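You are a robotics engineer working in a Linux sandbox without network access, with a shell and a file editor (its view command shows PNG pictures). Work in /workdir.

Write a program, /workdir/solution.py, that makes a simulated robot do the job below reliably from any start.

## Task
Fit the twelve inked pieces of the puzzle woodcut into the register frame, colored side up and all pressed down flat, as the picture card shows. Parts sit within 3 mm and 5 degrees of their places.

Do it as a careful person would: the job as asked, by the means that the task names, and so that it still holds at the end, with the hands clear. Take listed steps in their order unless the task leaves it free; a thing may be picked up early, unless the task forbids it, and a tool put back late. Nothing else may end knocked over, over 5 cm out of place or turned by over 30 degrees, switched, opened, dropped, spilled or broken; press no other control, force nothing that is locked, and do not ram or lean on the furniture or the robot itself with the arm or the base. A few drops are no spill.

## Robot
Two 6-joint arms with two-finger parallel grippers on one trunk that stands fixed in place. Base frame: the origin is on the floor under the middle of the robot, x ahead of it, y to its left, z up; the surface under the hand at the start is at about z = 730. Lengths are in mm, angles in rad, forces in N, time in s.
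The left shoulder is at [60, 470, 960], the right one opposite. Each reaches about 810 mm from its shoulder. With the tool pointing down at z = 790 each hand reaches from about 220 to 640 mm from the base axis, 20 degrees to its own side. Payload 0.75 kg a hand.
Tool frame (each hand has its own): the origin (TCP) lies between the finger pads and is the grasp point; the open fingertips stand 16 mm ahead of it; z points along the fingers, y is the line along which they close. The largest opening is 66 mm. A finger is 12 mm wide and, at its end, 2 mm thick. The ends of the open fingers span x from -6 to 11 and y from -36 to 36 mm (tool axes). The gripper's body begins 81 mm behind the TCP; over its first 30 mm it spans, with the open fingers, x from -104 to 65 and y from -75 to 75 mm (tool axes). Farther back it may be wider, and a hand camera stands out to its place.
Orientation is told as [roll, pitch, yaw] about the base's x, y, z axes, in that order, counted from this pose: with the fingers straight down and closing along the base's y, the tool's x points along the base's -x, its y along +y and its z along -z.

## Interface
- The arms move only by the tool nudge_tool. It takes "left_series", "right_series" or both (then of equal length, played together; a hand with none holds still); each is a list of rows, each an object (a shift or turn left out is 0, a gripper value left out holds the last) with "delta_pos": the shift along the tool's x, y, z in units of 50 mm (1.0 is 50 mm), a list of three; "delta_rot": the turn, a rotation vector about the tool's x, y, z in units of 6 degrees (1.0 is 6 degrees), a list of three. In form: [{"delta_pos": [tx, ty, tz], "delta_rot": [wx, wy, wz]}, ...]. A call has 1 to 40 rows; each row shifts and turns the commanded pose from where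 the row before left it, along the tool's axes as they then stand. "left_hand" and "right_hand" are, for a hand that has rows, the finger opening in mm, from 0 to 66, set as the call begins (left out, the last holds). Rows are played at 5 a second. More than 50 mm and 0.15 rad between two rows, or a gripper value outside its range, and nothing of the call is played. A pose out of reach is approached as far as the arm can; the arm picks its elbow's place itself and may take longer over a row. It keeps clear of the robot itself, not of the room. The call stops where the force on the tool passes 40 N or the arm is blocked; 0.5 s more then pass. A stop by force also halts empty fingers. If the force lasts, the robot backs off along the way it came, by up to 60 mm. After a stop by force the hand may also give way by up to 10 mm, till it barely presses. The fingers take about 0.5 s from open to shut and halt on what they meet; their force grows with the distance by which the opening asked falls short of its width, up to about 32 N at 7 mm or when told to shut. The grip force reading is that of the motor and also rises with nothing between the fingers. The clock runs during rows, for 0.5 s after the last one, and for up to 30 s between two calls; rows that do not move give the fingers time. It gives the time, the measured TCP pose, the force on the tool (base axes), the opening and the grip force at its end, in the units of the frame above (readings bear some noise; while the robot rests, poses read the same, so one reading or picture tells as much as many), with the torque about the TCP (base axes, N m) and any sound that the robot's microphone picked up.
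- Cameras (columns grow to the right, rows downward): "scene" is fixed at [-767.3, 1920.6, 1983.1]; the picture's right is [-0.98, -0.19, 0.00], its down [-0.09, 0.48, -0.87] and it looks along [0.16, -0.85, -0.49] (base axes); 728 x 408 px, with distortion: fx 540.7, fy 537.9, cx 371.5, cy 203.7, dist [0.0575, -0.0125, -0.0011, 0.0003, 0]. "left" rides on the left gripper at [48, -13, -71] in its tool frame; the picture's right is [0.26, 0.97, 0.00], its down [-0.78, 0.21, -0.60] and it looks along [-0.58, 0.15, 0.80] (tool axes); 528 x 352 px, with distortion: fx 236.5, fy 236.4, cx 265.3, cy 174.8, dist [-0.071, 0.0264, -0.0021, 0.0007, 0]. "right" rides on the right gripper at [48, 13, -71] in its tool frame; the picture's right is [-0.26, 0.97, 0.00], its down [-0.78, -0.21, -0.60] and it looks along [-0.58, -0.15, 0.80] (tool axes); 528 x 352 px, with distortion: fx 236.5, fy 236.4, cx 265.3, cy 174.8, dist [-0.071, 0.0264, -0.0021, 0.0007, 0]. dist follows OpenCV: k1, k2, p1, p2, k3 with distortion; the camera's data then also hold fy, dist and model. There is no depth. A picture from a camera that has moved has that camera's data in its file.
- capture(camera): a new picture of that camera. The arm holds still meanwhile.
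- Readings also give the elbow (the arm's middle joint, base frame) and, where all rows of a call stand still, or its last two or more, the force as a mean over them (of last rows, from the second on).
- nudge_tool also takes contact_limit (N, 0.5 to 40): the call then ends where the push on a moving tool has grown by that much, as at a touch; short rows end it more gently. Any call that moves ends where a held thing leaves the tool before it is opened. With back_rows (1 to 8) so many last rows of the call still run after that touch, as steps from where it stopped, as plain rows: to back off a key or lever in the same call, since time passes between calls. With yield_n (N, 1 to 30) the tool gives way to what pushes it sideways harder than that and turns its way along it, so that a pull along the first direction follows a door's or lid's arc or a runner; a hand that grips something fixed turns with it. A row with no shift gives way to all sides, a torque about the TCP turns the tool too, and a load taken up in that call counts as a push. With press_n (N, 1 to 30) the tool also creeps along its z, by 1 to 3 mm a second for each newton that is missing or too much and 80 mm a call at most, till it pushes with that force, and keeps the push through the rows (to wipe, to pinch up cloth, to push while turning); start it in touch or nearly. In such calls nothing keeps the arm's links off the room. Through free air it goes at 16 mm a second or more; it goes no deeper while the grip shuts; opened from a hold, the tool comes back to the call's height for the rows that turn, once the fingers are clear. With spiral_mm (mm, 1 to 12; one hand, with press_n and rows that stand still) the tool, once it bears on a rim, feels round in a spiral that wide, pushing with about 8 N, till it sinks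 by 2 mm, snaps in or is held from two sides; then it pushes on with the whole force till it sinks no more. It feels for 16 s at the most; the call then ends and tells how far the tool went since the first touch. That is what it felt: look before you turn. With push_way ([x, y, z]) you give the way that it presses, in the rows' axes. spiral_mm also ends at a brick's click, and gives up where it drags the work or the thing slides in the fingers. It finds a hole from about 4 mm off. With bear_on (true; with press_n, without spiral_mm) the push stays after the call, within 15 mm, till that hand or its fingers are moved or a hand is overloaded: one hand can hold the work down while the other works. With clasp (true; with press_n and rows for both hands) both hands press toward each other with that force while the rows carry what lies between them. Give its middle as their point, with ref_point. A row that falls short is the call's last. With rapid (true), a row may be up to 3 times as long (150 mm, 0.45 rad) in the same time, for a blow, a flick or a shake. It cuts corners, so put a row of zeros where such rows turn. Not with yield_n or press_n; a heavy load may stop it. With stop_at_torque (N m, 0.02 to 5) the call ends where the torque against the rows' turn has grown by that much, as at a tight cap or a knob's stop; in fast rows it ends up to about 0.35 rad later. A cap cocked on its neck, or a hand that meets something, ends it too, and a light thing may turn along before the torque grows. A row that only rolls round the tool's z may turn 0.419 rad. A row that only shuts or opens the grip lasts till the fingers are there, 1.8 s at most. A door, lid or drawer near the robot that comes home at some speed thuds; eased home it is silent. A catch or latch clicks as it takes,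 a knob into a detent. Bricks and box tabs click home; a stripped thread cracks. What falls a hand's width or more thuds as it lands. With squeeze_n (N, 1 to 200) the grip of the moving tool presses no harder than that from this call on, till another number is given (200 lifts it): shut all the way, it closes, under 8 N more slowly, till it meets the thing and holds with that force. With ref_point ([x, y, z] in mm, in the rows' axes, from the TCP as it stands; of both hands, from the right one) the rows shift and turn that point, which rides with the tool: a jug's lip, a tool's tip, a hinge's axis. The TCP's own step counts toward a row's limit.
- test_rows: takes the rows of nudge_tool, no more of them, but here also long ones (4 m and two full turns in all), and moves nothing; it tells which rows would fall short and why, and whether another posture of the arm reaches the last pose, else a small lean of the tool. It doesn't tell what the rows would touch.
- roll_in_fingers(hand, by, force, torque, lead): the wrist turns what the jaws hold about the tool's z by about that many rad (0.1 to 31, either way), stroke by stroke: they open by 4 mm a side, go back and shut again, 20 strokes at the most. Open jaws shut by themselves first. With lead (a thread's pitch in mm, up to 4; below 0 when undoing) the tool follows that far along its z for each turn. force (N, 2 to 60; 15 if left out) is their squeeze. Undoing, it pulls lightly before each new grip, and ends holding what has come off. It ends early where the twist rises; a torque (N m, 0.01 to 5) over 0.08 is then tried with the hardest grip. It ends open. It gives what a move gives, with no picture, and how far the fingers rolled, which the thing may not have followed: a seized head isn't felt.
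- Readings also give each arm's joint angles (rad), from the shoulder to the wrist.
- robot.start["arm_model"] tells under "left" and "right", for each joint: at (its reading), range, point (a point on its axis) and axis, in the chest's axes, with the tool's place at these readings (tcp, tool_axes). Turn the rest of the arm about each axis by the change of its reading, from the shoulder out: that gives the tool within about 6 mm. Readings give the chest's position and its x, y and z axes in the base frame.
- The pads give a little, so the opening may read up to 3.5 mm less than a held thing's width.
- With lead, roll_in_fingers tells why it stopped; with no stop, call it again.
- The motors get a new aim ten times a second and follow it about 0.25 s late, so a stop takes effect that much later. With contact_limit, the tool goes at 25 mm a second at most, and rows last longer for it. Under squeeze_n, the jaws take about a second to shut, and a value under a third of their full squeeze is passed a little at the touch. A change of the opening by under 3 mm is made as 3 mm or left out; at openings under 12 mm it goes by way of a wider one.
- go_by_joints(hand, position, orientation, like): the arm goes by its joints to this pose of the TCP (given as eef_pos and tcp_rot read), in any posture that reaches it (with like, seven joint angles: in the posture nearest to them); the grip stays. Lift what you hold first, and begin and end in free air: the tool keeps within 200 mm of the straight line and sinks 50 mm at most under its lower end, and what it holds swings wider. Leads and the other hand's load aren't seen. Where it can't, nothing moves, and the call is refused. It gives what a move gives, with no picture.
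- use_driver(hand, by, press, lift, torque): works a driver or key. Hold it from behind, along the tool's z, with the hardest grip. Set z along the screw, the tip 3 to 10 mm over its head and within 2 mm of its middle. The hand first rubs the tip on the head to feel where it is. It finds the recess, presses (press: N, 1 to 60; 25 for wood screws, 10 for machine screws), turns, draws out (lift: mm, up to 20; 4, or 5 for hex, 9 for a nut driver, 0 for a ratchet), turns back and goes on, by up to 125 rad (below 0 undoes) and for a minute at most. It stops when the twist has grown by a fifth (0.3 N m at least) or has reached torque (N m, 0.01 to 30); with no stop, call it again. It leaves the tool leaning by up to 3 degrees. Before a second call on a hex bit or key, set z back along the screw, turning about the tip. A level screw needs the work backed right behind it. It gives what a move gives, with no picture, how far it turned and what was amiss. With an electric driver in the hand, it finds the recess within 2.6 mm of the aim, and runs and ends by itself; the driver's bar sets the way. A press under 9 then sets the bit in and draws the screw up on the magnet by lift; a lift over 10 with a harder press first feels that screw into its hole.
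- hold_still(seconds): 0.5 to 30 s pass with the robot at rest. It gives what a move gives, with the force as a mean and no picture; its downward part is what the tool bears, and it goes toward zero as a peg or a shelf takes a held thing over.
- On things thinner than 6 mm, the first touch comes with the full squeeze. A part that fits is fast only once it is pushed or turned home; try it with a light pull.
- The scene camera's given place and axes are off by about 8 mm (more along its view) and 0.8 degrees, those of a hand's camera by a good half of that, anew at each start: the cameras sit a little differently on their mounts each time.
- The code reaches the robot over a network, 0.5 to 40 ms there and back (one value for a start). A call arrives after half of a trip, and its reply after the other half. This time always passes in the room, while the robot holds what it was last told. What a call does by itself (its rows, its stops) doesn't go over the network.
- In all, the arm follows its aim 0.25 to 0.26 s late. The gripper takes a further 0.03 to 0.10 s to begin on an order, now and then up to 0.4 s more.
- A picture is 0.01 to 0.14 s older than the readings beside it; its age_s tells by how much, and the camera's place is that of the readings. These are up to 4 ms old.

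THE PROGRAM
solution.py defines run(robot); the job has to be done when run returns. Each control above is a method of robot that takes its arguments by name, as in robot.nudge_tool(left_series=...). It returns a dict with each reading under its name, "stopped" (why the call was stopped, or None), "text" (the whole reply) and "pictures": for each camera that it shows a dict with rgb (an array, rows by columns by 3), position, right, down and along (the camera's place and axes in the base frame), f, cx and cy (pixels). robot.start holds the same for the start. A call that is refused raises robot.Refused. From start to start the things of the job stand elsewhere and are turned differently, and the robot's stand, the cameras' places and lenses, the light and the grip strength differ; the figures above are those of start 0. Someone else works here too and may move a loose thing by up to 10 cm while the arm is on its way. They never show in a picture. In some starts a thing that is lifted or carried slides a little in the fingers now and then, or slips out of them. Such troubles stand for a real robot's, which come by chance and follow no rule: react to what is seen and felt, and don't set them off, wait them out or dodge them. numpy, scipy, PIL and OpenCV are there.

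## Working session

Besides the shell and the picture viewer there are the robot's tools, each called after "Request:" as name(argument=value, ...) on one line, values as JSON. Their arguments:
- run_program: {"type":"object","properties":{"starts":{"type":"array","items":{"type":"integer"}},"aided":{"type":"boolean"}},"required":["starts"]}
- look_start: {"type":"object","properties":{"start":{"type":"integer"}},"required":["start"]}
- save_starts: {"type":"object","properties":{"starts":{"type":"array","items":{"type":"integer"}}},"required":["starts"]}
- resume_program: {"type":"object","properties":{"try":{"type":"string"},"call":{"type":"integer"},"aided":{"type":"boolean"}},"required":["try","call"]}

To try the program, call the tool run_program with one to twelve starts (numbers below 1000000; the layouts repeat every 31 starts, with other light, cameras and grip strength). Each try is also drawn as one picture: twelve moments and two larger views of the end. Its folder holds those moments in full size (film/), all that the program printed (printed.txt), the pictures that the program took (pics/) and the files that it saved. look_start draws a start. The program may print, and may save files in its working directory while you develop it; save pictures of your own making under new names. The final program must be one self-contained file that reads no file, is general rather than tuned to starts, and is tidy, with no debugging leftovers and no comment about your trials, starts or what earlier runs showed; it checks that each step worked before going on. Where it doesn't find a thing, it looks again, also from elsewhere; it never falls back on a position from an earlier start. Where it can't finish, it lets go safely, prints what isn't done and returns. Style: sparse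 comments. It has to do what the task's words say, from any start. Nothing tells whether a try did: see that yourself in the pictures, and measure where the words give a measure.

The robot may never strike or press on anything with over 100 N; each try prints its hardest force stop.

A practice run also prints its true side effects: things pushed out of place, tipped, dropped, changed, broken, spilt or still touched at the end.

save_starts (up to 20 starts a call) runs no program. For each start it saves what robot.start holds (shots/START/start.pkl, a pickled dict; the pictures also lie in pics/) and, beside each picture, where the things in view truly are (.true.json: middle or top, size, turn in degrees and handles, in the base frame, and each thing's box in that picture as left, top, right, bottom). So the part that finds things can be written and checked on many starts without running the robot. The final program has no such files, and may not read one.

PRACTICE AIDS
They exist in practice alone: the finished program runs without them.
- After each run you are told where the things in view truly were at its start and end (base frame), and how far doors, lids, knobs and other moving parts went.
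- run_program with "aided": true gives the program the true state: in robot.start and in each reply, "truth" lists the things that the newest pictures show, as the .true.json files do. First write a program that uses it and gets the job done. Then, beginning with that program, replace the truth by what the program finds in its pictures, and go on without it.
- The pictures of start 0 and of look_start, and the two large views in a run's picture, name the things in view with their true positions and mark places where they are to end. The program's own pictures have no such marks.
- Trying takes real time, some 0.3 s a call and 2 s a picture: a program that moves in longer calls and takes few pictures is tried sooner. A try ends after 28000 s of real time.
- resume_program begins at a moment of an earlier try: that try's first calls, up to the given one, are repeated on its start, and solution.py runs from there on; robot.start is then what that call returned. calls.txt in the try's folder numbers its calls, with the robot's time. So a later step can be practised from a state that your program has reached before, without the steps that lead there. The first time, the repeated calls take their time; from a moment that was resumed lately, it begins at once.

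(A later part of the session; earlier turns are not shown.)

```bash
cd /workdir; cat src/b_edges.py src/b_find.py
```

```text
# ---------------------------------------------------------------- pictures and edges

class Shot:
    """One picture of a hand camera; `free` is 1 where the fingers hide nothing."""

    def __init__(self, picture, hand, opening):
        self.hand, self.opening = hand, opening
        self.rgb = picture['rgb'].astype(np.float32)
        self.focal = np.array([picture['f'], picture['fy']])
        self.centre = np.array([picture['cx'], picture['cy']])
        self.dist = picture['dist']
        self.free = np.ones(self.rgb.shape[:2], np.float32)

    def project(self, points):
        xy = points[..., :2] / np.maximum(points[..., 2:], 1)
        x, y = xy[..., 0], xy[..., 1]
        k1, k2, p1, p2 = self.dist[:4]
        r = np.minimum(x * x + y * y, 2.5)
        bent = xy * (1 + k1 * r + k2 * r * r)[..., None]
        bent += np.stack([2 * p1 * x * y + p2 * (r + 2 * x * x),
                          p1 * (r + 2 * y * y) + 2 * p2 * x * y], -1).clip(-0.05, 0.05)
        return np.where(points[..., 2:] > 5, bent * self.focal + self.centre, -1000)

    def sample(self, image, pixels):
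        count = pixels[..., 0].size
        packed = np.pad(pixels.reshape(-1, 2), ((0, 256 - count % 256), (0, 0)))
        values = cv2.remap(image, packed.reshape(-1, 256, 2).astype(np.float32), None, cv2.INTER_LINEAR)
        return values.reshape((-1,) + image.shape[2:])[:count].reshape(pixels.shape[:-1] + image.shape[2:])

    def colour(self, seen, points, free):
        """Median colour at the visible ones of a body's points, or None."""
        pixels = self.project(apply(seen, points))
        pixels = pixels[self.sample(free, pixels) > 0.99]
        return np.median(self.sample(self.rgb, pixels), 0) if len(pixels) > 7 else None


def segments(outline, z):
    corners = lifted(outline, z)
    return np.stack([corners, np.roll(corners, -1, 0)], 1)


def face_points(outline, z, step):
    points = grid(np.arange(-120, 120, step), np.arange(-120, 120, step)).reshape(-1, 2)
    return lifted(points[distance(outline, points) < -2.5], z)


LINES = {n: segments(OUTLINE[n], THICK) for n in PIECES}
LINES['frame'] = np.r_[segments(OUTER, RAIL), segments(INNER[::-1], RAIL)]
FACE = {n: face_points(OUTLINE[n], THICK, 3) for n in PIECES}
FACE['frame'] = lifted(np.r_[rim(grown(INNER, 7), 5), rim(grown(INNER, 13), 5)], RAIL)


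class Edges:
    """Where a body's edges lie in a picture, searched `reach` pixels around a guess."""

    def __init__(self, shot, seen, lines, ink, reach, free):
        runs = []
        for a, b in lines:
            length = np.linalg.norm(b - a)
            step = max(2.5, 6 * np.linalg.norm(apply(seen, (a + b) / 2)) / shot.focal[0])
            count = max(1, round(length / step))
            share = (0.7 + (np.arange(5 * count) + 0.5) / (5 * count) * (length - 1.4)) / length
            runs.append((a + share[:, None] * (b - a)).reshape(count, 5, 3))
        runs = np.concatenate(runs)
        pixels = shot.project(apply(seen, runs))
        along = pixels[:, -1] - pixels[:, 0]
        length = np.linalg.norm(along, axis=1) + 1e-9
        out = np.c_[-along[:, 1], along[:, 0]] / length[:, None]
        steps = np.arange(-reach - 3, reach + 3.01, 0.5)
        probes = pixels[:, :, None] + steps[:, None] * out[:, None, None]
        profile = np.median(shot.sample(shot.rgb, probes), 1)
        clear = minimum_filter1d(shot.sample(free, probes).min(1), 9, axis=1)[:, 5:-5] > 0.99
        steps = steps[5:-5]

        scale = 0.1 * ink.max() + 24
        inner = np.linalg.norm(profile[:, 1:-9] - ink, axis=2) / scale
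        outer = np.linalg.norm(profile[:, 9:-1] - ink, axis=2) / scale
        slope = np.linalg.norm(profile[:, 7:-3] - profile[:, 3:-7], axis=2)
        merit = (np.minimum(slope, 50) * np.exp(-inner ** 2 - 0.5 * (steps / reach) ** 2)
                 * (outer > inner + 0.15) * clear)
        merit = merit[:, 1:-1] * (slope[:, 1:-1] >= np.maximum(slope[:, :-2], slope[:, 2:]))
        i, j = np.arange(len(runs)), merit.argmax(1) + 1
        before, peak, after = slope[i, j - 1], slope[i, j], slope[i, j + 1]
        offset = steps[j] + 0.25 * (before - after) / np.minimum(before - 2 * peak + after, -1e-6)

        visible = clear[:, len(steps) // 2] & (length > 1)
        found = visible & (merit.max(1) > 5)
        self.total, self.visible, self.sides = len(runs), visible.sum(), out[visible]
        self.points, self.out = runs[found, 2], out[found]
        self.pixels = (pixels[:, 2] + offset[:, None] * out)[found]
        self.weight = np.minimum(1, length[found] / 5) * np.minimum(1, merit.max(1)[found] / 20)

    def misfit(self, shot, seen):
        return ((self.pixels - shot.project(apply(seen, self.points))) * self.out).sum(1)

    def support(self, shot, seen):
        """Share of the visible outline that has an edge right on it; less if one direction has few."""
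        hits = np.exp(-0.5 * (self.misfit(shot, seen) / 0.7) ** 2)
        ways = np.array([np.cos(np.arange(8) * np.pi / 8), np.sin(np.arange(8) * np.pi / 8)])
        weakest = ((hits @ (self.out @ ways) ** 4 + 1) / (((self.sides @ ways) ** 4).sum(0) + 1.5)).min()
        return min(hits.sum() / max(self.visible, 1), weakest + 0.25)

    def equations(self, shot, seen, slack=0.5, anchor=None):
        """Robust normal equations for a step in the body's own axes; blur may bias all edges alike."""
        misfit = self.misfit(shot, seen)
        push = np.stack([misfit - self.misfit(shot, seen @ shift(*d)) for d in 0.01 * np.eye(3)], 1) / 0.01
        rows = np.c_[push, np.cross(self.points, push), np.ones(len(push))]
        stray = misfit if anchor is None else self.misfit(shot, anchor)
        weight = self.weight / (1 + (stray / slack) ** 2) / 0.45 ** 2
        h, g = rows.T @ (rows * weight[:, None]), rows.T @ (weight * misfit)
        bias = h[:6, 6] / (h[6, 6] + 1 / 0.25 ** 2)
        return h[:6, :6] - np.outer(bias, h[6, :6]), g[:6] - bias * g[6]


def fit(shot, name, guess, cov, free, expected=None, reaches=(4, 3, 2, 2)):
    """Lays a body's outline on its edges. Gives its pose in the camera and the edges, or None."""
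    seen = guess
    expected = guess if expected is None else expected
    for reach in reaches:
        ink = shot.colour(seen, FACE[name], free)
        if ink is None:
            return None
        edges = Edges(shot, seen, LINES[name], ink, reach, free)
        if len(edges.points) < 6:
            return None
        for slack in (reach / 2, reach / 4, reach / 4):
            h, g = edges.equations(shot, seen, slack)
            back = twist(inverse(seen) @ expected)
            seen = seen @ motion(back + np.linalg.solve(np.eye(6) + cov @ h, cov @ (g - h @ back)))
    return seen, edges


# ---------------------------------------------------------------- fingers

# One finger in tool axes, with y counted from half the opening.
TIP = np.array([3.8, 0, 15.4])
FINGER_SOLIDS = [
    np.array([(8.9, 0, 15.4), (-1.2, -0.2, 15.4), (18, 23, -33), (-28, 7, -59), (11, 4, -34), (-5, 33, -75)]),
    np.array([(28, 7, -48), (26, 25, -45), (26, 7, -54), (29, 25, -53), (3, 4, -65), (20, 23, -80),
              (17, 10, -33), (22, 21, -39)])]
FINGER_EDGES = np.array([[(14.5, 12.1, -12), (8.9, 0.2, 15.4)], [(8.9, -0.05, 15.4), (-1.25, -0.15, 15.4)],
                         [(-1.25, -0.15, 15.4), (-13.45, 3.1, -20)]])


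def finger_lines(opening):
    lines = FINGER_EDGES + (0, opening / 2, 0)
    return np.r_[lines, (lines * (1, -1, 1))[:, ::-1]]


def finger_mask(shot, lens, opening):
    mask = np.zeros(shot.rgb.shape[:2], np.uint8)
    for solid in FINGER_SOLIDS:
        for side in (1, -1):
            p = apply(inverse(lens), (solid + (0, opening / 2, 0)) * (1, side, 1))
            pixels = p[:, :2] / np.maximum(p[:, 2:], 3) * shot.focal * 0.985 + shot.centre
            cv2.fillConvexPoly(mask, cv2.convexHull(np.int32(pixels.round())), 1)
    return mask


def piece_mask(shot, seen, name, foot=0):
    mask = np.zeros(shot.rgb.shape[:2], np.uint8)
    outline = rim(OUTLINE[name], 15)
    top, bottom = (np.int32(shot.project(apply(seen, lifted(outline, z))).round()) for z in (THICK, foot))
    if min(top.min(), bottom.min()) > -1000:
        cv2.fillPoly(mask, [top], 1)
        for side in np.stack([top, np.roll(top, 1, 0), np.roll(bottom, 1, 0), bottom], 1):
            cv2.fillConvexPoly(mask, side, 1)
    return mask


def beside(mask, margin=2):
    return 1 - cv2.dilate(mask, np.ones((2 * margin + 1,) * 2)).astype(np.float32)


def finger_edges(shot, lens):
    """Edges of the open fingers, from a first guess of the camera's place on the tool."""
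    lines, seen = finger_lines(shot.opening), inverse(lens)
    dark = cv2.medianBlur(shot.rgb.max(2), 3) < 0.5 * np.percentile(shot.rgb[:100].max(2), 70)
    signed = np.where(dark, 1, -1).astype(np.float32)
    smooth = cv2.GaussianBlur(signed, (0, 0), 2)
    points = np.concatenate([np.linspace(a, b, 8)[1:-1] for a, b in lines])
    ahead = np.concatenate([np.linspace(a, b, 8)[2:] for a, b in lines])
    for span, step in ((14, 2), (2, 0.5)):
        moves = np.stack(np.meshgrid(*[np.arange(-span, span + 0.1, step)] * 3), -1).reshape(-1, 1, 3)
        pixels = shot.project(apply(seen, points) + moves)
        along = shot.project(apply(seen, ahead) + moves) - pixels
        out = along[..., ::-1] * (-1, 1) / np.linalg.norm(along, axis=-1, keepdims=True)
        score = (shot.sample(smooth, pixels - 3 * out) - shot.sample(smooth, pixels + 3 * out)).sum(1)
        seen = pose(position=moves[score.argmax(), 0]) @ seen
    ink = np.median(shot.rgb[dark & (finger_mask(shot, inverse(seen), shot.opening) > 0)], 0)
    cov = adjoint(inverse(seen)) @ spread(2, 2, 0.5, 0.5) @ adjoint(inverse(seen)).T
    for reach in (4, 3, 2):
        edges = Edges(shot, seen, lines, ink, reach, np.ones_like(shot.free))
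        for _ in range(3):
            h, g = edges.equations(shot, seen, reach / 3)
            seen = seen @ motion(np.linalg.solve(np.eye(6) + cov @ h, cov @ g))
    return seen, edges


# ---------------------------------------------------------------- finding things by colour

# Hue (degrees), saturation and brightness, with the table's grey as white.
INKS = {
    'blue': ((205, 240), (0.28, 1), (0.6, 2)),
    'teal': ((155, 198), (0.25, 1), (0.6, 2)),
    'green': ((75, 135), (0.2, 1), (0.55, 2)),
    'yellow': ((46, 66), (0.38, 1), (0.95, 2)),
    'pink': ((292, 343), (0.16, 1), (0.9, 2)),
    'purple': ((250, 286), (0.26, 1), (0.6, 2)),
    'red': ((-10, 16), (0.3, 1), (0.93, 2)),
    'orange': ((22, 41), (0.54, 1), (1.0, 2)),
    'brown': ((0, 24), (0.17, 0.68), (0.42, 0.97)),
    'white': ((0, 360), (0, 0.15), (1.18, 2)),
    'black': ((0, 360), (0, 0.27), (0, 0.66)),
    'grey': ((0, 360), (0, 0.16), (0.68, 1.22)),
    'frame': ((15, 62), (0.13, 0.66), (0.55, 2)),
}


def ink_match(rgb, grey, name):
    """True where colours may be that body's."""
    hsv = cv2.cvtColor(np.float32(rgb / grey).reshape(1, -1, 3), cv2.COLOR_RGB2HSV)[0]
    (h0, h1), (s0, s1), (v0, v1) = INKS[name]
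    h, s, v = hsv.T
    return (((h - h0) % 360 <= h1 - h0) & (s >= s0) & (s <= s1) & (v >= v0) & (v <= v1)).reshape(rgb.shape[:-1])


def table_grey(shot, camera):
    points = apply(inverse(camera), lifted(grid(np.arange(260, 640, 12), np.arange(-360, 620, 12)), TABLE))
    pixels = shot.project(points)
    pixels = pixels[(shot.sample(shot.free, pixels) > 0.99) & (np.linalg.norm(points, axis=-1) < 520)]
    colours = shot.sample(shot.rgb, pixels)
    return colours[(np.ptp(colours, axis=1) < 0.22 * colours.max(1)) & (colours.max(1) > 70)]


def evidence(shot, grey, name):
    """+1 where the picture shows that body's ink, -1 where not. Grey is told from the table by its hatching."""
    match = ink_match(cv2.medianBlur(shot.rgb, 3), grey, name).astype(np.uint8)
    if name == 'grey':
        light = cv2.GaussianBlur(shot.rgb[..., 0] / grey[0], (0, 0), 0.6)
        lines = cv2.morphologyEx(light, cv2.MORPH_TOPHAT, np.ones((5, 5))) * match
        blueness = cv2.blur(np.clip((shot.rgb[..., 2] / grey[2] - light) * match, -0.02, 0.12), (5, 5))
        return np.clip(cv2.blur(np.minimum(lines, 0.12), (5, 5)) * 30 + blueness * 18 - 1.2, -1, 1) * match + match - 1
    if name in ('red', 'brown'):
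        match = cv2.morphologyEx(match, cv2.MORPH_CLOSE, np.ones((5, 5)))
    return 2 * match.astype(np.float32) - 1


def stencil(outline, yaw, cell):
    half = int((np.linalg.norm(outline, axis=1).max() + 8) / cell) + 1
    image = np.zeros((2 * half + 1,) * 2, np.uint8)
    corners = apply(turn(2, yaw), lifted(outline, 0))[:, :2] / cell + half
    cv2.fillPoly(image, [np.int32(corners * 16)], 1, shift=4)
    ring = cv2.dilate(image, cv2.getStructuringElement(cv2.MORPH_ELLIPSE, (7, 7))) - image
    return np.float32(image / image.sum() - 0.7 * (ring / ring.sum()))


def candidates(shot, camera, name, signs, z, centre, radius, yaws):
    """Best level poses of a body, with its foot at height z, in a map of its colour."""
    outline, cell, top = (OUTER, 4.0, RAIL) if name == 'frame' else (OUTLINE[name], 1.5, THICK)
    size = np.linalg.norm(outline, axis=1).max()

    def seen_from_above(middle, reach, step):
        steps = np.arange(-reach, reach + step, step)
        places = grid(steps + middle[0], steps + middle[1])
        points = apply(inverse(camera), lifted(places, z + top))
        near = np.linalg.norm(points, axis=-1) < 2.6 * (camera[2, 3] - z) + 40
        return places, shot.sample(signs, shot.project(points)) * near

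    places, plan = seen_from_above(centre, radius + size, 5.0)
    plan = cv2.GaussianBlur(np.maximum(plan, 0), (0, 0), size / 15)
    plan -= 0.7 * cv2.GaussianBlur(plan, (0, 0), size / 5)
    plan[np.linalg.norm(places - centre, axis=-1) > radius + size / 2] = 0
    found = []
    for _ in range(3):
        peak = np.unravel_index(plan.argmax(), plan.shape)
        if plan[peak] < 0.07:
            break
        plan[np.linalg.norm(places - places[peak], axis=-1) < size] = 0
        spots, patch = seen_from_above(places[peak], 1.5 * size + 12, cell)
        for yaw in yaws:
            shape = stencil(outline, yaw, cell)
            _, score, _, (i, j) = cv2.minMaxLoc(cv2.matchTemplate(patch, shape, cv2.TM_CCORR))
            found.append((score, *spots[j + len(shape) // 2, i + len(shape) // 2], yaw))
    best = []
    for score, x, y, yaw in sorted(found, reverse=True):
        distinct = all(abs(wrap(yaw - yaw_of(m))) > 0.35 or np.hypot(x - m[0, 3], y - m[1, 3]) > size / 2 for m in best)
        if score > max(0.6, max(found)[0] - 0.3) and distinct and len(best) < 4:
            best.append(flat(x, y, yaw, z))
    return best
```

```bash
cd /workdir; cat src/c_model.py src/d_eyes.py
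```

```text
# ---------------------------------------------------------------- what is known

BODIES = ['frame'] + PIECES
ARM_SPREAD = np.r_[np.array([1, 0.5, 0.5, 2.5, 1.8, 2.8]) * DEG, [3] * 3, [0.3 * DEG] * 3, [4] * 3, [0.4 * DEG] * 3]
WOBBLE = spread(0.35, 0.35, 0.1, 0.1)


class Model:
    """Kalman filter over the arms' errors and the poses of frame and pieces.

    An arm has joint offsets, a shoulder offset, a camera mount error and a small
    wobble that changes with posture. A body's origin is the middle of its foot.
    """

    def __init__(self):
        self.arm = {h: 24 * i for i, h in enumerate(HANDS)}
        self.slot = {n: slice(48 + 6 * i, 54 + 6 * i) for i, n in enumerate(BODIES)}
        self.x = np.zeros(48 + 6 * len(BODIES))
        self.cov = np.zeros((len(self.x),) * 2)
        for i in self.arm.values():
            self.cov[i:i + 18, i:i + 18] = np.diag(ARM_SPREAD ** 2)
            self.cov[i + 18:i + 24, i + 18:i + 24] = WOBBLE
        self.q, self.mount, self.base, self.holder = {}, {}, {}, {}

    def follow(self, hand, q):
        if hand in self.q:
            moved = np.abs(q - self.q[hand]).max()
            keep = np.exp(-moved / 0.5) * (0.85 if moved > 0 else 1)
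            w = slice(self.arm[hand] + 18, self.arm[hand] + 24)
            self.x[w] *= keep
            self.cov[w] *= keep
            self.cov[:, w] *= keep
            self.cov[w, w] += (1 - keep ** 2) * WOBBLE
        self.q[hand] = q

    def _errors(self, hand):
        x = self.x[self.arm[hand]:self.arm[hand] + 24]
        shoulder = pose(position=SHOULDER[hand])
        return x[:6], shoulder @ motion(x[6:12]) @ inverse(shoulder), motion(x[12:18]), motion(x[18:])

    def tool(self, hand, q=None):
        offsets, shoulder, _, wobble = self._errors(hand)
        return shoulder @ forward(hand, (self.q[hand] if q is None else q) + offsets) @ wobble

    def joints_for(self, hand, tool):
        offsets, shoulder, _, wobble = self._errors(hand)
        return backward(hand, inverse(shoulder) @ tool @ inverse(wobble)) - offsets

    def lens(self, hand):
        return self.mount[hand] @ self._errors(hand)[2]

    def camera(self, hand):
        return self.tool(hand) @ self.lens(hand)

    def where(self, name):
        local = self.base[name] @ motion(self.x[self.slot[name]])
        return self.tool(self.holder[name]) @ local if name in self.holder else local

    def _tool_rate(self, hand):
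        """World twist of the tool per unit of each state."""
        i = self.arm[hand]
        rate = np.zeros((6, len(self.x)))
        rate[:, i:i + 6] = forward(hand, self.q[hand] + self.x[i:i + 6], True)[1]
        rate[:, i + 6:i + 12] = adjoint(pose(position=SHOULDER[hand]))
        rate[:, i + 18:i + 24] = adjoint(self.tool(hand))
        return rate

    def sight(self, hand, name):
        """A body's (or the tool's) pose in the camera, and its own-axes rate per state."""
        i, camera = self.arm[hand], self.camera(hand)
        body = self.tool(hand) if name == 'tool' else self.where(name)
        rate = np.zeros((6, len(self.x)))
        rate[:, i + 12:i + 18] = -adjoint(camera)
        if name != 'tool' and self.holder.get(name) != hand:
            rate -= self._tool_rate(hand)
        rate = adjoint(inverse(body)) @ rate
        if name != 'tool':
            rate[:, self.slot[name]] = np.eye(6)
        return inverse(camera) @ body, rate

    def doubt(self, hand, world):
        """Covariance of the camera's pose, in the axes of a pose in the world."""
        i = self.arm[hand]
        rate = self._tool_rate(hand)
        rate[:, i + 12:i + 18] = adjoint(self.camera(hand))
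        rate = adjoint(inverse(world)) @ rate
        return rate @ self.cov @ rate.T

    def reopen(self):
        """Widens the belief again, so that the same pictures can be read from a better guess."""
        for i in self.arm.values():
            self.cov[i:i + 12, i:i + 12] += np.diag(ARM_SPREAD[:12] ** 2) / 25
        for name in self.base:
            self.loosen(name, spread(2, 0, 0, 1))

    def put(self, name, world, cov):
        s = self.slot[name]
        self.holder.pop(name, None)
        self.base[name] = world
        self.x[s] = self.cov[s] = self.cov[:, s] = 0
        self.cov[s, s] = cov

    def forget(self, name):
        self.put(name, None, 0)
        del self.base[name]

    def loosen(self, name, cov):
        self.cov[self.slot[name], self.slot[name]] += cov

    def hand_over(self, name, hand):
        """From now on the piece moves with that hand (None: with the table)."""
        s, world = self.slot[name], self.where(name)
        carrier = hand or self.holder[name]
        change = np.eye(len(self.x))
        change[s] += (-1 if hand else 1) * adjoint(inverse(world)) @ self._tool_rate(carrier)
        self.cov = change @ self.cov @ change.T
        self.x[s] = 0
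        self.base[name] = inverse(self.tool(hand)) @ world if hand else world
        if hand:
            self.holder[name] = hand
        else:
            del self.holder[name]

    def learn(self, shot, edges, fitted):
        """Iterated update from the edges of bodies, which were fitted at these poses in the camera."""
        start = self.x.copy()
        for again in (False, True, True):
            weight, pull = np.zeros_like(self.cov), np.zeros_like(self.x)
            for name in edges:
                seen, rate = self.sight(shot.hand, name)
                h, g = edges[name].equations(shot, seen, anchor=None if again else fitted[name])
                weight += rate.T @ h @ rate
                pull += rate.T @ g
            cov = np.linalg.solve(np.eye(len(start)) + self.cov @ weight, self.cov)
            self.x = start + cov @ (pull + weight @ (self.x - start))
        self.cov = (cov + cov.T) / 2


# ---------------------------------------------------------------- reading pictures

ALL_YAWS = np.arange(-180, 180, 9) * DEG
LEVEL = spread(15, 0.05, 0.03, 15)
# Share of an outline that is plain ink: carved lines and weak contrast break it.
PLAIN = {'grey': 0.84, 'blue': 0.85, 'red': 0.85, 'green': 0.92, 'teal': 0.95, 'brown': 0.95}
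DISTINCT = ('frame', 'black', 'orange', 'pink', 'purple', 'yellow', 'green', 'brown')

# The card's face in its own axes (x right, y up the slope), and the scale and middle of its drawing.
CARD_SLOPE = turn(0, 60.5 * DEG)
CARD_FACE = rectangle(210, 152) + (0, 152)
CARD_SCALE, CARD_MIDDLE = 1.74, np.array([0, 141])


class Eyes:
    """Keeps the model in step with what the pictures show."""

    def __init__(self):
        self.model = Model()
        self.table = {h: np.zeros((0, 3), np.float32) for h in HANDS}
        self.grey = {}
        self.card = None

    def prepare(self, shot):
        model, hand = self.model, shot.hand
        model.follow(hand, shot.q)
        shot.fingers = finger_mask(shot, model.lens(hand), shot.opening)
        shot.free = beside(shot.fingers)
        if len(self.table[hand]) < 3000:
            self.table[hand] = np.r_[self.table[hand], table_grey(shot, model.camera(hand))]
            self.grey[hand] = np.median(self.table[hand], 0) if len(self.table[hand]) else np.full(3, 175.0)

    def learn_mount(self, shot):
        """Places the camera on the tool by the outline of the open fingers."""
        model = self.model
        model.follow(shot.hand, shot.q)
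        seen, edges = finger_edges(shot, model.lens(shot.hand))
        if edges.support(shot, seen) < 0.55:
            return False
        model.learn(shot, {'tool': edges}, {'tool': seen})
        return True

    def clear_view(self, shot, name):
        """Where nothing that stands higher can hide the body."""
        model, mask = self.model, np.zeros_like(shot.fingers)
        level = model.where(name)[2, 3] if name in model.base else TABLE
        for other in PIECES:
            if other == name or other not in model.base or name in model.holder:
                continue
            if model.holder.get(other, shot.hand) == shot.hand and (
                    name == 'frame' or model.where(other)[2, 3] > level + 1.5 or other in model.holder):
                mask |= piece_mask(shot, model.sight(shot.hand, other)[0], other)
        return shot.free * beside(mask, 1)

    def quality(self, shot, name, fitted, free):
        if fitted is None:
            return 0
        ink = shot.colour(fitted[0], FACE[name], free)
        if ink is None or not (name in ('red', 'black') or ink_match(ink, self.grey[shot.hand], name)):
            return 0
        return fitted[1].support(shot, fitted[0]) / PLAIN.get(name, 1)

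    def share_in_view(self, shot, name, free):
        seen = self.model.sight(shot.hand, name)[0]
        camera = inverse(seen)[:3, 3]
        if np.linalg.norm(camera) > 480 or camera[2] - THICK < 0.3 * np.linalg.norm(camera):
            return 0
        points = np.concatenate([np.linspace(a, b, int(np.linalg.norm(b - a) / 4) + 1) for a, b in LINES[name]])
        return (shot.sample(free, shot.project(apply(seen, points))) > 0.99).mean()

    def search(self, shot, name, centre, radius, yaws=ALL_YAWS, heights=(TABLE,), least=0.7):
        """Looks for a level body by its colour. Gives (quality, foot height, pose in the camera, edges)."""
        model, hand = self.model, shot.hand
        camera, free = model.camera(hand), self.clear_view(shot, name)
        signs = evidence(shot, self.grey[hand], name) * free
        if self.card is not None:
            face = apply(inverse(camera) @ self.card @ CARD_SLOPE, lifted(rim(CARD_FACE, 20), 0))
            face = shot.project(face[face[:, 2] > 40])
            if len(face) > 2:
                cv2.fillConvexPoly(signs, cv2.convexHull(np.int32(face)), -1.0)
        best = None
        for z in heights:
            for world in candidates(shot, camera, name, signs, z, np.array(centre), radius, yaws):
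                cov = LEVEL + model.doubt(hand, world)
                fitted = fit(shot, name, inverse(camera) @ world, cov, free, reaches=(5, 4, 3, 2))
                quality = self.quality(shot, name, fitted, free)
                if quality > 0.7 and fitted[1].visible >= least * fitted[1].total and (not best or quality > best[0]):
                    best = (quality, z) + fitted
        return best

    def track(self, shot, name, free):
        """Finds a known body near where it is expected. Gives (pose in the camera, edges) or None."""
        model = self.model
        expected, rate = model.sight(shot.hand, name)
        cov = rate @ model.cov @ rate.T
        size = 100 if name == 'frame' else 30
        doubt = np.sqrt(np.trace(cov[:3, :3]) + size ** 2 * np.trace(cov[3:, 3:]))
        blur = doubt * shot.focal[0] / np.linalg.norm(expected[:3, 3])
        fitted = None
        if blur > 3.5 and name not in model.holder and tilt_of(model.where(name)) < 3 * DEG:
            world = model.where(name)
            yaws = yaw_of(world) + np.arange(-8, 9, 4) * DEG
            found = self.search(shot, name, world[:2, 3], 3 * doubt, yaws, (world[2, 3],), 0.45)
            fitted = found and found[2:]
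        if not fitted and (blur < 5 or name != 'frame'):
            reaches = (3, 2, 2) if blur < 2 else (7, 5, 3, 2)
            fitted = fit(shot, name, expected, 2 * cov + spread(0.3, 0.2, 0.1, 0.3), free, reaches=reaches)
        if self.quality(shot, name, fitted, free) < (0.55 if blur < 2 else 0.68):
            return None
        h, g = fitted[1].equations(shot, fitted[0])
        step = twist(inverse(expected) @ fitted[0]) + np.linalg.solve(h + np.diag([1e-3] * 3 + [1] * 3), g)
        surprise = step @ np.linalg.solve(np.eye(6) + h @ (cov + spread(0.15, 0.15, 0.05, 0.1)), h @ step)
        return fitted if surprise < 30 else None

    def read(self, shot):
        """Updates the model from a picture. Notes in the shot what was seen and what was missed."""
        model = self.model
        self.prepare(shot)
        shot.seen, shot.missed = {}, {}
        for name in list(model.base):
            if model.holder.get(name, shot.hand) != shot.hand or self.share_in_view(shot, name, shot.free) < 0.1:
                continue
            free = self.clear_view(shot, name)
            share = self.share_in_view(shot, name, free)
            if share > (0.1 if name == 'frame' else 0.3):
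                fitted = self.track(shot, name, free)
                if fitted:
                    shot.seen[name] = fitted
                else:
                    shot.missed[name] = share
        model.learn(shot, {n: f[1] for n, f in shot.seen.items()}, {n: f[0] for n, f in shot.seen.items()})

    def discover(self, shots, name, centre=(470, 60), radius=620, heights=(TABLE,), farthest=520):
        """Searches pictures for a body and takes the pose on which they agree best."""
        model, found = self.model, []
        yaws = (-90 + np.arange(-40, 41, 4)) * DEG if name == 'frame' else ALL_YAWS
        for shot in shots:
            model.follow(shot.hand, shot.q)
            hit = self.search(shot, name, centre, radius, yaws, heights, 0.45 if name == 'frame' else 0.7)
            if hit and np.linalg.norm(hit[2][:3, 3]) < farthest:
                worth = (hit[0] - 0.65) / np.sum(hit[2][:3, 3] ** 2)
                found.append((worth, model.camera(shot.hand) @ hit[2], shot) + hit[1:])
        if not found:
            return False

        def backing(one):
            return one[0] + sum(o[0] for o in found if np.linalg.norm(o[1][:2, 3] - one[1][:2, 3]) < 20
                                and abs(wrap(yaw_of(o[1]) - yaw_of(one[1]))) < 0.25)

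        _, world, shot, z, seen, edges = max(found, key=backing)
        model.follow(shot.hand, shot.q)
        model.put(name, flat(*world[:2, 3], yaw_of(world), z), spread(60, 0.05 if z == TABLE else 0.4, 0.03, 60))
        model.learn(shot, {name: edges}, {name: seen})
        shot.seen[name] = seen, edges
        shot.missed.pop(name, None)
        return True

    def find_card(self, shots):
        """Places the picture card by the colours of its drawing."""
        model, views = self.model, []
        names = ('teal', 'blue', 'yellow', 'green', 'pink', 'purple', 'orange', 'brown')
        for shot in shots:
            model.follow(shot.hand, shot.q)
            views.append((shot, inverse(model.camera(shot.hand)),
                          [evidence(shot, self.grey[shot.hand], n) * shot.free for n in names]))
        spots = []
        for n in names:
            drawn = (HOME[n] + FACE[n][::len(FACE[n]) // 9, :2]) * CARD_SCALE + CARD_MIDDLE
            spots.append(apply(CARD_SLOPE, lifted(drawn, 0)))
        frame = model.where('frame')
        best = np.r_[frame[:2, 3] + (250, 0), -90 * DEG]
        for spans, steps in (((130, 240, 28), (13, 20, 7)), ((12, 16, 6), (4, 4, 2))):
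            ranges = [np.arange(-a, a + 0.1, b) for a, b in zip(spans, steps)]
            trials = best + np.stack(np.meshgrid(*ranges), -1).reshape(-1, 3) * (1, 1, DEG)
            poses = np.array([flat(*t, TABLE) for t in trials])
            score = np.zeros(len(trials))
            for i, points in enumerate(spots):
                world = points @ poses[:, :3, :3].transpose(0, 2, 1) + poses[:, None, :3, 3]
                for shot, back, signs in views:
                    score += np.maximum(shot.sample(signs[i], shot.project(apply(back, world))), -0.2).sum(1)
            best = trials[score.argmax()]
        self.card = flat(*best, TABLE) if score.max() > 25 else None

    def survey(self, shots):
        """Calibrates on the most distinct things, then looks for all that is still unknown."""
        model = self.model
        for shot in shots:
            self.prepare(shot)
        if self.card is None:
            for shot in shots:
                self.read(shot)
                for name in DISTINCT:
                    if name not in model.base:
                        self.discover([shot], name, farthest=430)
            model.reopen()
        for shot in shots:
            self.read(shot)
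        if 'frame' not in model.base:
            self.discover(shots, 'frame')
        if self.card is None and 'frame' in model.base:
            self.find_card(shots)
        for name in PIECES:
            if name in model.base and sum(1 if name in s.seen else -int(s.missed.get(name, 0) > 0.9) for s in shots) < 0:
                model.forget(name)
            if name not in model.base:
                self.discover(shots, name)
```

```bash
cd /workdir; cat src/e_plan.py; cat dev/env.py dev/kin.py dev/survey2.py dev/t_surv.py dev/data.py
```

```text
# ---------------------------------------------------------------- grasps and room

HOVER = 32.0
LEANS = np.arange(-36, 45, 4) * DEG
BODY = np.array([(-104, 28, -98), (-104, -28, -98), (-104, 28, -150), (-104, -28, -150), (64, 26, -66),
                 (64, -26, -66), (28, 75, -81), (28, -75, -81), (-28, 75, -81), (-28, -75, -81),
                 (28, 60, -45), (28, -60, -45), (-28, 55, -50), (-28, -55, -50),
                 (35, 35, -200), (35, -35, -200), (-35, 35, -200), (-35, -35, -200)], float)
FINGER_SKIN = np.array([(-1.5, 0, 15.5), (9, 0, 15.5), (-1.5, 2, 15.5), (9, 2, 15.5), (-5, 1, 6), (-4, 6, 6),
                        (11, 6, 6), (-9, 2, -5), (-7, 10, -5), (13, 10, -5)], float)


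def finger_points(opening):
    points = FINGER_SKIN + np.multiply.outer(opening, (0, 0.5, 0))[..., None, :]
    return np.concatenate([points, points * (1, -1, 1)], -2)


def placed_points(poses, points):
    return points @ np.swapaxes(poses[..., :3, :3], -1, -2) + poses[..., None, :3, 3]


def pinches(name):
    """Ways to pinch a piece by its sides: (cost, pose of the fingertips' middle, width)."""
    outline = OUTLINE[name]
    points, centre = rim(outline, 0.4), FACE[name].mean(0)[:2]
    sides = np.arctan2(*normals(outline).T[::-1]) - np.pi / 2
    options = []
    for angle in np.unique(np.round(np.r_[sides, np.arange(0, np.pi, 6 * DEG)] % np.pi, 2)):
        x, y = apply(turn(2, -angle), lifted(points - centre, 0))[:, :2].T

        def rate(middle):
            strip = np.abs(x - middle) <= 5
            if not strip.any():
                return np.inf, 0, 0
            cost, touch = 0, []
            for side in (1, -1):
                xs, ys = x[strip] - middle, side * y[strip]
                top = xs[ys > ys.max() - 0.15]
                outer = ys[np.abs(xs - xs[ys.argmax()]) > 2.5]
                slope = np.arctan((ys.max() - outer.max()) / 2.5) if len(outer) else 1.0
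                if np.ptp(top) < 5:
                    cost += 0.7 if np.abs(top).max() < 4.2 else 0.3 + (slope / (13 * DEG)) ** 2
                touch.append((top.min(), top.max()))
            apart = max(0, touch[0][0] - touch[1][1], touch[1][0] - touch[0][1])
            width = np.ptp(y[strip])
            return cost + (apart / max(width, 1) / 0.25) ** 2, (y[strip].max() + y[strip].min()) / 2, width

        middles = np.arange(-30, 31, 1.5)
        rated = np.array([rate(m) for m in middles])
        for i in range(1, len(middles) - 1):
            cost = rated[i - 1:i + 2, 0].max() + (middles[i] / 14) ** 2
            if cost < 6 and 14 < rated[i, 2] and rated[i - 1:i + 2, 2].max() < 56:
                options.append((cost + max(0, rated[i, 2] - 50) / 10, angle, middles[i], rated[i, 1], rated[i, 2]))
    kept = []
    for o in sorted(options):
        if all(abs(wrap(2 * (o[1] - k[1]))) > 16 * DEG or abs(o[2] - k[2]) > 7 for k in kept):
            kept.append(o)
    return [(cost, flat(*centre, angle) @ shift(middle, y, THICK), width) for cost, angle, middle, y, width in kept]


class Grasps:
    """All grasps of a piece: tool poses in its axes. The tool leans only about the line of closing."""

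    def __init__(self, name):
        rows = []
        for cost, middle, width in pinches(name):
            for flip in (0, np.pi):
                for lean in LEANS:
                    depth = 6.5 - 2.5 * abs(np.sin(lean))
                    tool = middle @ shift(z=-depth) @ turn(2, flip) @ turn(1, -lean) @ DOWN @ shift(*-TIP)
                    # A positive lean lowers the camera and flattens its view.
                    awkward = (lean / (20 * DEG)) ** 2 if lean > 0 else (lean / (36 * DEG)) ** 2
                    rows.append((cost + awkward, tool, width))
        self.cost, self.tool, self.width = map(np.array, zip(*rows))
        self.opening = np.minimum(self.width + 14, 66)


def strain(q):
    """How uneasy postures are: 0 at ease, infinite out of range."""
    q = np.nan_to_num(q, nan=9.0)
    room = np.minimum(q - LOWEST, HIGHEST - q)
    cost = (np.maximum(0, 0.95 - q[..., 2]) / 0.25) ** 2 + (np.maximum(0, 0.15 - room[..., 1]) / 0.09) ** 2
    cost += (np.maximum(0, 0.3 - room[..., 5]) / 0.15) ** 2 + (np.maximum(0, 0.6 - q[..., 4]) / 0.25) ** 2
    fine = (room.min(-1) > 0.02) & (room[..., 5] > 0.1) & (q[..., 2] > 0.48) & (q[..., 4] > 0.25)
    return np.where(fine & (np.abs(q[..., 3]) < 1.6), cost, np.inf)


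class Room:
    """Heights of what stands on the table, and the card."""

    CORNER, CELL = np.array([100, -700]), 1.0

    def __init__(self, eyes, without=None, margin=2):
        model, self.card = eyes.model, eyes.card
        self.heights = np.full((1500, 850), TABLE, np.float32)
        frame = model.where('frame')
        if self.card is None:
            self.card = frame @ shift(y=160)
        self._raise(frame, OUTER, TABLE + RAIL)
        self._raise(frame, INNER, TABLE + FLOOR)
        others = [n for n in PIECES if n in model.base and n != without and n not in model.holder]
        for top, n in sorted((apply(model.where(n), LINES[n][:, 0])[:, 2].max(), n) for n in others):
            self._raise(model.where(n), OUTLINE[n], top)
        self.heights = cv2.dilate(self.heights, cv2.getStructuringElement(cv2.MORPH_ELLIPSE, (2 * margin + 1,) * 2))

    def _raise(self, where, outline, height):
        corners = (apply(where, lifted(outline, THICK / 2))[:, :2] - self.CORNER) / self.CELL
        cv2.fillPoly(self.heights, [np.int32(corners * 16)], float(height), shift=4)

    def above(self, points):
        cell = np.round((points[..., :2] - self.CORNER) / self.CELL).astype(int)
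        rows, columns = self.heights.shape
        return points[..., 2] - self.heights[cell[..., 1].clip(0, rows - 1), cell[..., 0].clip(0, columns - 1)]

    def before_card(self, points):
        p = apply(inverse(self.card @ CARD_SLOPE), points)
        return np.maximum(np.maximum(p[..., 2], np.abs(p[..., 0]) - 220), p[..., 1] - 315)

    def hand_cost(self, tools, opening):
        """Cost of how near the hand's body comes to the card and the table."""
        body = placed_points(tools, BODY)
        gap = np.minimum(self.before_card(body).min(-1), body[..., 2].min(-1) - TABLE - 22)
        gap = np.minimum(gap, self.before_card(placed_points(tools, finger_points(opening))).min(-1) + 6)
        return np.where(gap > 10, (np.maximum(0, 25 - gap) / 12) ** 2, np.inf)

    def finger_cost(self, tools, width, opening):
        gap = np.minimum(*[self.above(placed_points(tools, finger_points(w))).min(-1) for w in (width, opening)])
        return np.where(gap > 0.5, 0.0, np.inf)


def reach_cost(model, room, hand, tools, opening):
    low, high = (strain(model.joints_for(hand, shift(z=z) @ tools)) for z in (-2, HOVER + 12))
    return np.maximum(low, high) + room.hand_cost(tools, opening)
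import sys,time; sys.path.insert(0,'/workdir/dev')
import glob
for f in sorted(glob.glob('/workdir/src/*.py')): exec(compile(open(f).read(),f,'exec'))
from data import *
from mont import mont
np.set_printoptions(precision=2,suppress=True,linewidth=170)
def rd(s,h): return pose(Rotation.from_euler('xyz',s[h+'_tcp_rot']).as_matrix(),s[h+'_eef_pos'])@DOWN
def campose(p):
    u,_,v=np.linalg.svd(np.c_[p['right'],p['down'],p['along']]);return pose(u@v,p['position'])
def drawl(im,shot,seen,lines,col=(0,255,0),sc=1):
    for a,b in lines:
        Q=apply(seen,np.linspace(a,b,8))
        if Q[:,2].min()>8: cv2.polylines(im,[np.int32(((shot.project(Q).clip(-2e3,2e3)+.5)*sc-.5)*16)],False,col,1,cv2.LINE_AA,4)
def darkmask(rgb):
    m=(cv2.medianBlur(rgb,5).max(2)<np.percentile(rgb[:110].max(2),60)*.55).astype(np.uint8);m[:70]=0
    m=cv2.morphologyEx(m,cv2.MORPH_OPEN,np.ones((5,5)));m[-3:]=1
    n,l=cv2.connectedComponents(m);return 1-cv2.dilate((l==l[-1,0]).astype(np.uint8),np.ones((5,5))).astype(np.float32)
import numpy as np, time, pickle
from scipy.spatial.transform import Rotation as Rot
R0=np.diag([-1.,1,-1])
def rmat(rpy): return Rot.from_euler('xyz',rpy).as_matrix()@R0
def rpy(R): return Rot.from_matrix(R@R0).as_euler('xyz')
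def Rx(a): c,s=np.cos(a),np.sin(a); return np.array([[1,0,0],[0,c,-s],[0,s,c]])
def Ry(a): c,s=np.cos(a),np.sin(a); return np.array([[c,0,s],[0,1,0],[-s,0,c]])
def Rz(a): c,s=np.cos(a),np.sin(a); return np.array([[c,-s,0],[s,c,0],[0,0,1]])
def T(R=np.eye(3),p=(0,0,0)):
    M=np.eye(4);M[:3,:3]=R;M[:3,3]=p;return M
def inv(M): return T(M[:3,:3].T,-M[:3,:3].T@M[:3,3])
SH={'left':np.array([60,470,960.]),'right':np.array([60,-470,960.])}
SG={'left':np.array([-1,1,1,-1,1,-1.]),'right':np.ones(6)}
LO=np.array([-3.054,-1.815,0.035,-3.054,-1.8326,-3.054]);HI=np.array([3.054,1.2217,3.1067,3.054,2.199,3.054])
def fk(h,q):
    q=np.asarray(q)*SG[h]
    R=Rz(q[0])@Ry(q[1]); p=SH[h]+R@[60,0,300]
    R=R@Ry(q[2]); p=p+R@[0,0,300]
    R=R@Rz(q[3])@Ry(q[4])@Rz(q[5])
    return T(R,p+R@[0,0,199.8])
def ik(h,M):
    w=M[:3,3]-M[:3,2]*199.8-SH[h]
    q1=np.arctan2(w[1],w[0]); r=np.hypot(w[0],w[1]); d=np.linalg.norm(w); a=np.hypot(60,300); b=300
    c=(d*d-a*a-b*b)/(2*a*b)
    if abs(c)>1: return None
    e=np.arccos(c); o=np.arctan2(60,300)
    q2=np.arctan2(r,w[2])-np.arctan2(b*np.sin(e),a+b*np.cos(e))-o; q3=e+o
    W=(Rz(q1)@Ry(q2+q3)).T@M[:3,:3]
    q=np.array([q1,q2,q3,np.arctan2(W[1,2],W[0,2]),np.arccos(np.clip(W[2,2],-1,1)),np.arctan2(W[2,1],-W[2,0])])
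    return q*SG[h]
def ok(q,m=0.03): return q is not None and np.all(q>LO+m) and np.all(q<HI-m)
def joints(s,h): return np.delete(np.array(s[h+'_joint angles']),2)
def pose(s,h): return T(rmat(s[h+'_tcp_rot']),s[h+'_eef_pos'])
def row(A,B):
    D=inv(A)@B
    return {'delta_pos':[float(x) for x in D[:3,3]/50],'delta_rot':[float(x) for x in Rot.from_matrix(D[:3,:3]).as_rotvec()/np.radians(6)]}
def line(A,B,step=40,ang=0.13):
    rv=Rot.from_matrix(A[:3,:3].T@B[:3,:3]).as_rotvec()
    n=int(max(1,np.ceil(np.linalg.norm(B[:3,3]-A[:3,3])/step),np.ceil(np.linalg.norm(rv)/ang)))
    return [T(A[:3,:3]@Rot.from_rotvec(rv*i/n).as_matrix(),A[:3,3]+(B[:3,3]-A[:3,3])*i/n) for i in range(1,n+1)]
def jline(h,qa,qb,step=40,ang=0.13):
    for n in range(1,200):
        P=[fk(h,qa+(qb-qa)*i/n) for i in range(n+1)]
        if all(np.linalg.norm(a[:3,3]-b[:3,3])<step and Rot.from_matrix(a[:3,:3].T@b[:3,:3]).magnitude()<ang for a,b in zip(P,P[1:])): return P[1:]
class Bot:
    def __init__(b,robot):
        b.r=robot; b.s=robot.start; b.cmd={h:pose(b.s,h) for h in SH}; b.log=[]
    def play(b,h,P,tail=0,**k):
        rows=[];A=b.cmd[h]
        for B in P: rows.append(row(A,B));A=B
        rows+=[{'delta_pos':[0,0,0]}]*tail
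        for i in range(0,len(rows),40):
            b.s=b.r.nudge_tool(**{h+'_series':rows[i:i+40]},**k)
        b.cmd[h]=A
        b.s.pop('truth',None)
        b.log.append(dict(kind='move',h=h,cmd=A,s=b.s))
        if b.s['stopped'] or 'reach' in b.s['text']: print('!!',b.s['stopped'],[l for l in b.s['text'].split('\n') if 'reach' in l])
    def go(b,h,M,**k): b.play(h,line(b.cmd[h],M),**k)
    def jgo(b,h,M,**k): b.play(h,jline(h,ik(h,b.cmd[h]),ik(h,M)),**k)
    def cap(b,h,tag=''):
        r=b.r.capture(camera=h)
        b.log.append(dict(kind='pic',h=h,cmd=b.cmd.get(h),s=b.s,pic=r['pictures'][h],truth=r.get('truth'),tag=tag))
        return r['pictures'][h]
    def save(b): pickle.dump(b.log,open('log.pkl','wb'))
CAMT={'left':np.array([48,-13,-71.]),'right':np.array([48,13,-71.])}
def both(b,G,tail=1,**k):
    P={h:jline(h,ik(h,b.cmd[h]),ik(h,M),45,0.14) for h,M in G.items()}
    n=max(len(p) for p in P.values());S={}
    for h,p in P.items():
        A=b.cmd[h];rows=[]
        for B in p: rows.append(row(A,B));A=B
        S[h+'_series']=rows+[{'delta_pos':[0,0,0]}]*(n+tail-len(rows));b.cmd[h]=A
    for i in range(0,n+tail,40):
        b.s=b.r.nudge_tool(**{a:r[i:i+40] for a,r in S.items()},**k)
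    b.s.pop('truth',None)
    b.log.append(dict(kind='move2',cmd=dict(b.cmd),s=b.s))
    if b.s['stopped'] or 'reach' in b.s['text']: print('!!',b.s['stopped'],[l for l in b.s['text'].split('\n') if 'reach' in l])
def view(h,x,y,lean,yaw=0,z=1040):
    R=Rz(yaw)@Ry(-np.radians(lean))@R0
    return T(R,np.array([x,y,z])-R@CAMT[h])
def look(h,target,dist,az,lean,spin):
    R=Rz(az)@Ry(-lean)@Rz(spin)@R0
    al=np.array([-0.577,0.153 if h=='left' else -0.153,0.802])
    up=np.array([0.776,-0.206 if h=='left' else 0.206,0.597])
    d=al+0.42*up; d/=np.linalg.norm(d)
    return T(R,np.array(target)-R@(CAMT[h]+d*dist))
STEPS=[(270,-14),(300,2),(340,16),(390,28)]
VIEWS={h:[view(h,x,ys[0],l,a) for x,l in STEPS]+[view(h,x,ys[1],l,a) for x,l in STEPS[::-1]] for h,ys,a in(('left',(170,430),-.26),('right',(-360,-100),.26))}
def run(robot):
    b=Bot(robot); rng=np.random.default_rng(int(abs(robot.start['left_eef_pos'][0])*10))
    for h in('right','left'):
        M=VIEWS[h][0];b.s=robot.go_by_joints(hand=h,position=list(M[:3,3]),orientation=list(rpy(M[:3,:3])),like=list(np.insert(ik(h,M),2,0)));b.cmd[h]=M
    for i in range(8):
        both(b,{h:VIEWS[h][i] for h in SH},left_hand=0,right_hand=0)
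        for h in SH: b.cap(h,'survey')
    tr={t['name'].split()[0]:np.array(t['centre']) for e in b.log+[robot.start] for t in (e.get('truth') or []) if 'piece' in t['name']}
    def safe(h,M):
        q=ik(h,M)
        if not ok(q,0.08) or abs(q[5])>2.6: return False
        pts=np.array([[0,0,16],[0,36,16],[0,-36,16]]+[[x,y,-81] for x in(-104,65) for y in(-75,75)])@M[:3,:3].T+M[:3,3]
        return pts[:,2].min()>790 and np.all(pts[:,0]<600+0.6*(pts[:,2]-730)) and M[1,3]*(1 if h=='left' else -1)>(170 if h=='left' else 110)
    Ms={}
    for h in SH:
        Ms[h]=[]
        for k in range(3000):
            target=tr[rng.choice(list(tr))];az=np.arctan2(*(target-SH[h])[1::-1])
            M=look(h,target+np.r_[rng.normal(0,10,2),0],rng.uniform(150,230),az+rng.normal(0,0.4),rng.uniform(-0.5,0.5),rng.uniform(-np.pi,np.pi))
            if safe(h,M): Ms[h].append(M)
            if len(Ms[h])==8: break
        Ms[h].sort(key=lambda M:ik(h,M)[5])
    both(b,{'left':T(R0,[330,350,900]),'right':T(R0,[330,-300,900])})
    for i,w in enumerate((66,66,52,38,24,12,66,45)):
        G={h:Ms[h][i] for h in SH if i<len(Ms[h]) and all(safe(h,x) for x in jline(h,ik(h,b.cmd[h]),ik(h,Ms[h][i])))}
        G={h:G.get(h,b.cmd[h]) for h in SH}
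        both(b,G,left_hand=w,right_hand=w,tail=2)
        for h in SH: b.cap(h,'close')
    both(b,{'left':T(R0,[330,350,900]),'right':T(R0,[330,-300,900])})
    print(b.s['clock'])
    b.save()
from env import *
F=pickle.load(open('finger.pkl','rb'))
def mk(e):
    h=e['h'];sh=Shot(e['pic'],h,e['s'][h+'_grip_width']);sh.q=backward(h,rd(e['s'],h));return sh
def run(st,verbose=False):
    L,tr=load(st);ey=Eyes();m=ey.model;t0=time.time();shots=[mk(e) for e in L]
    for e in L[:2]: m.mount[e['h']]=inverse(rd(e['s'],e['h']))@campose(e['pic'])
    k=[sum(ey.learn_mount(s) for s in shots[16:] if s.hand==h and s.opening>50) for h in HANDS]
    ey.survey(shots[:16]);t1=time.time()
    def errs():
        E={}
        for n in PIECES:
            if n in m.base: W=m.where(n);E[n]=np.r_[W[:2,3]-tr[n]['centre'][:2],wrap(yaw_of(W)-tr[n]['yaw']*DEG)/DEG]
        return E
    E=errs();A=np.array(list(E.values()));md=np.median(A,0)
    for sh in shots[16:]: ey.read(sh)
    miss=[(i,n,round(v,1)) for i,s in enumerate(shots) for n,v in s.missed.items() if v>.7]
    W=m.where('frame') if 'frame' in m.base else np.eye(4)
    print(st,k,'lost',[n for n in BODIES if n not in m.base],'bad',[(n,e.round()) for n,e in E.items() if np.abs(e-md).max()>7],'med',md.round(1),'card',ey.card is not None and np.r_[ey.card[:2,3],yaw_of(ey.card)/DEG].round(),'seen',sum(len(s.seen) for s in shots),'miss',len(miss),[f'{i}{n}' for i,n,v in miss][:6],round(t1-t0))
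    return ey,shots,W
if __name__=='__main__':
    for st in [int(a) for a in sys.argv[1:]]: ey=run(st)[0];pickle.dump(dict(W={n:ey.model.where(n) for n in ey.model.base},card=ey.card),open(f'/workdir/dev/lay{st}.pkl','wb'))
import glob,pickle,numpy as np
RUNS={int(f.split('start')[1].split('/')[0]):f for f in sorted(glob.glob('/workdir/runs/00[67]_start*/log.pkl'))}
def load(s):
    L=[e for e in pickle.load(open(RUNS[s],'rb')) if e['kind']=='pic']
    tr={t['name'].split()[0]:t for e in L for t in e['truth'] or []}
    return L,tr
```

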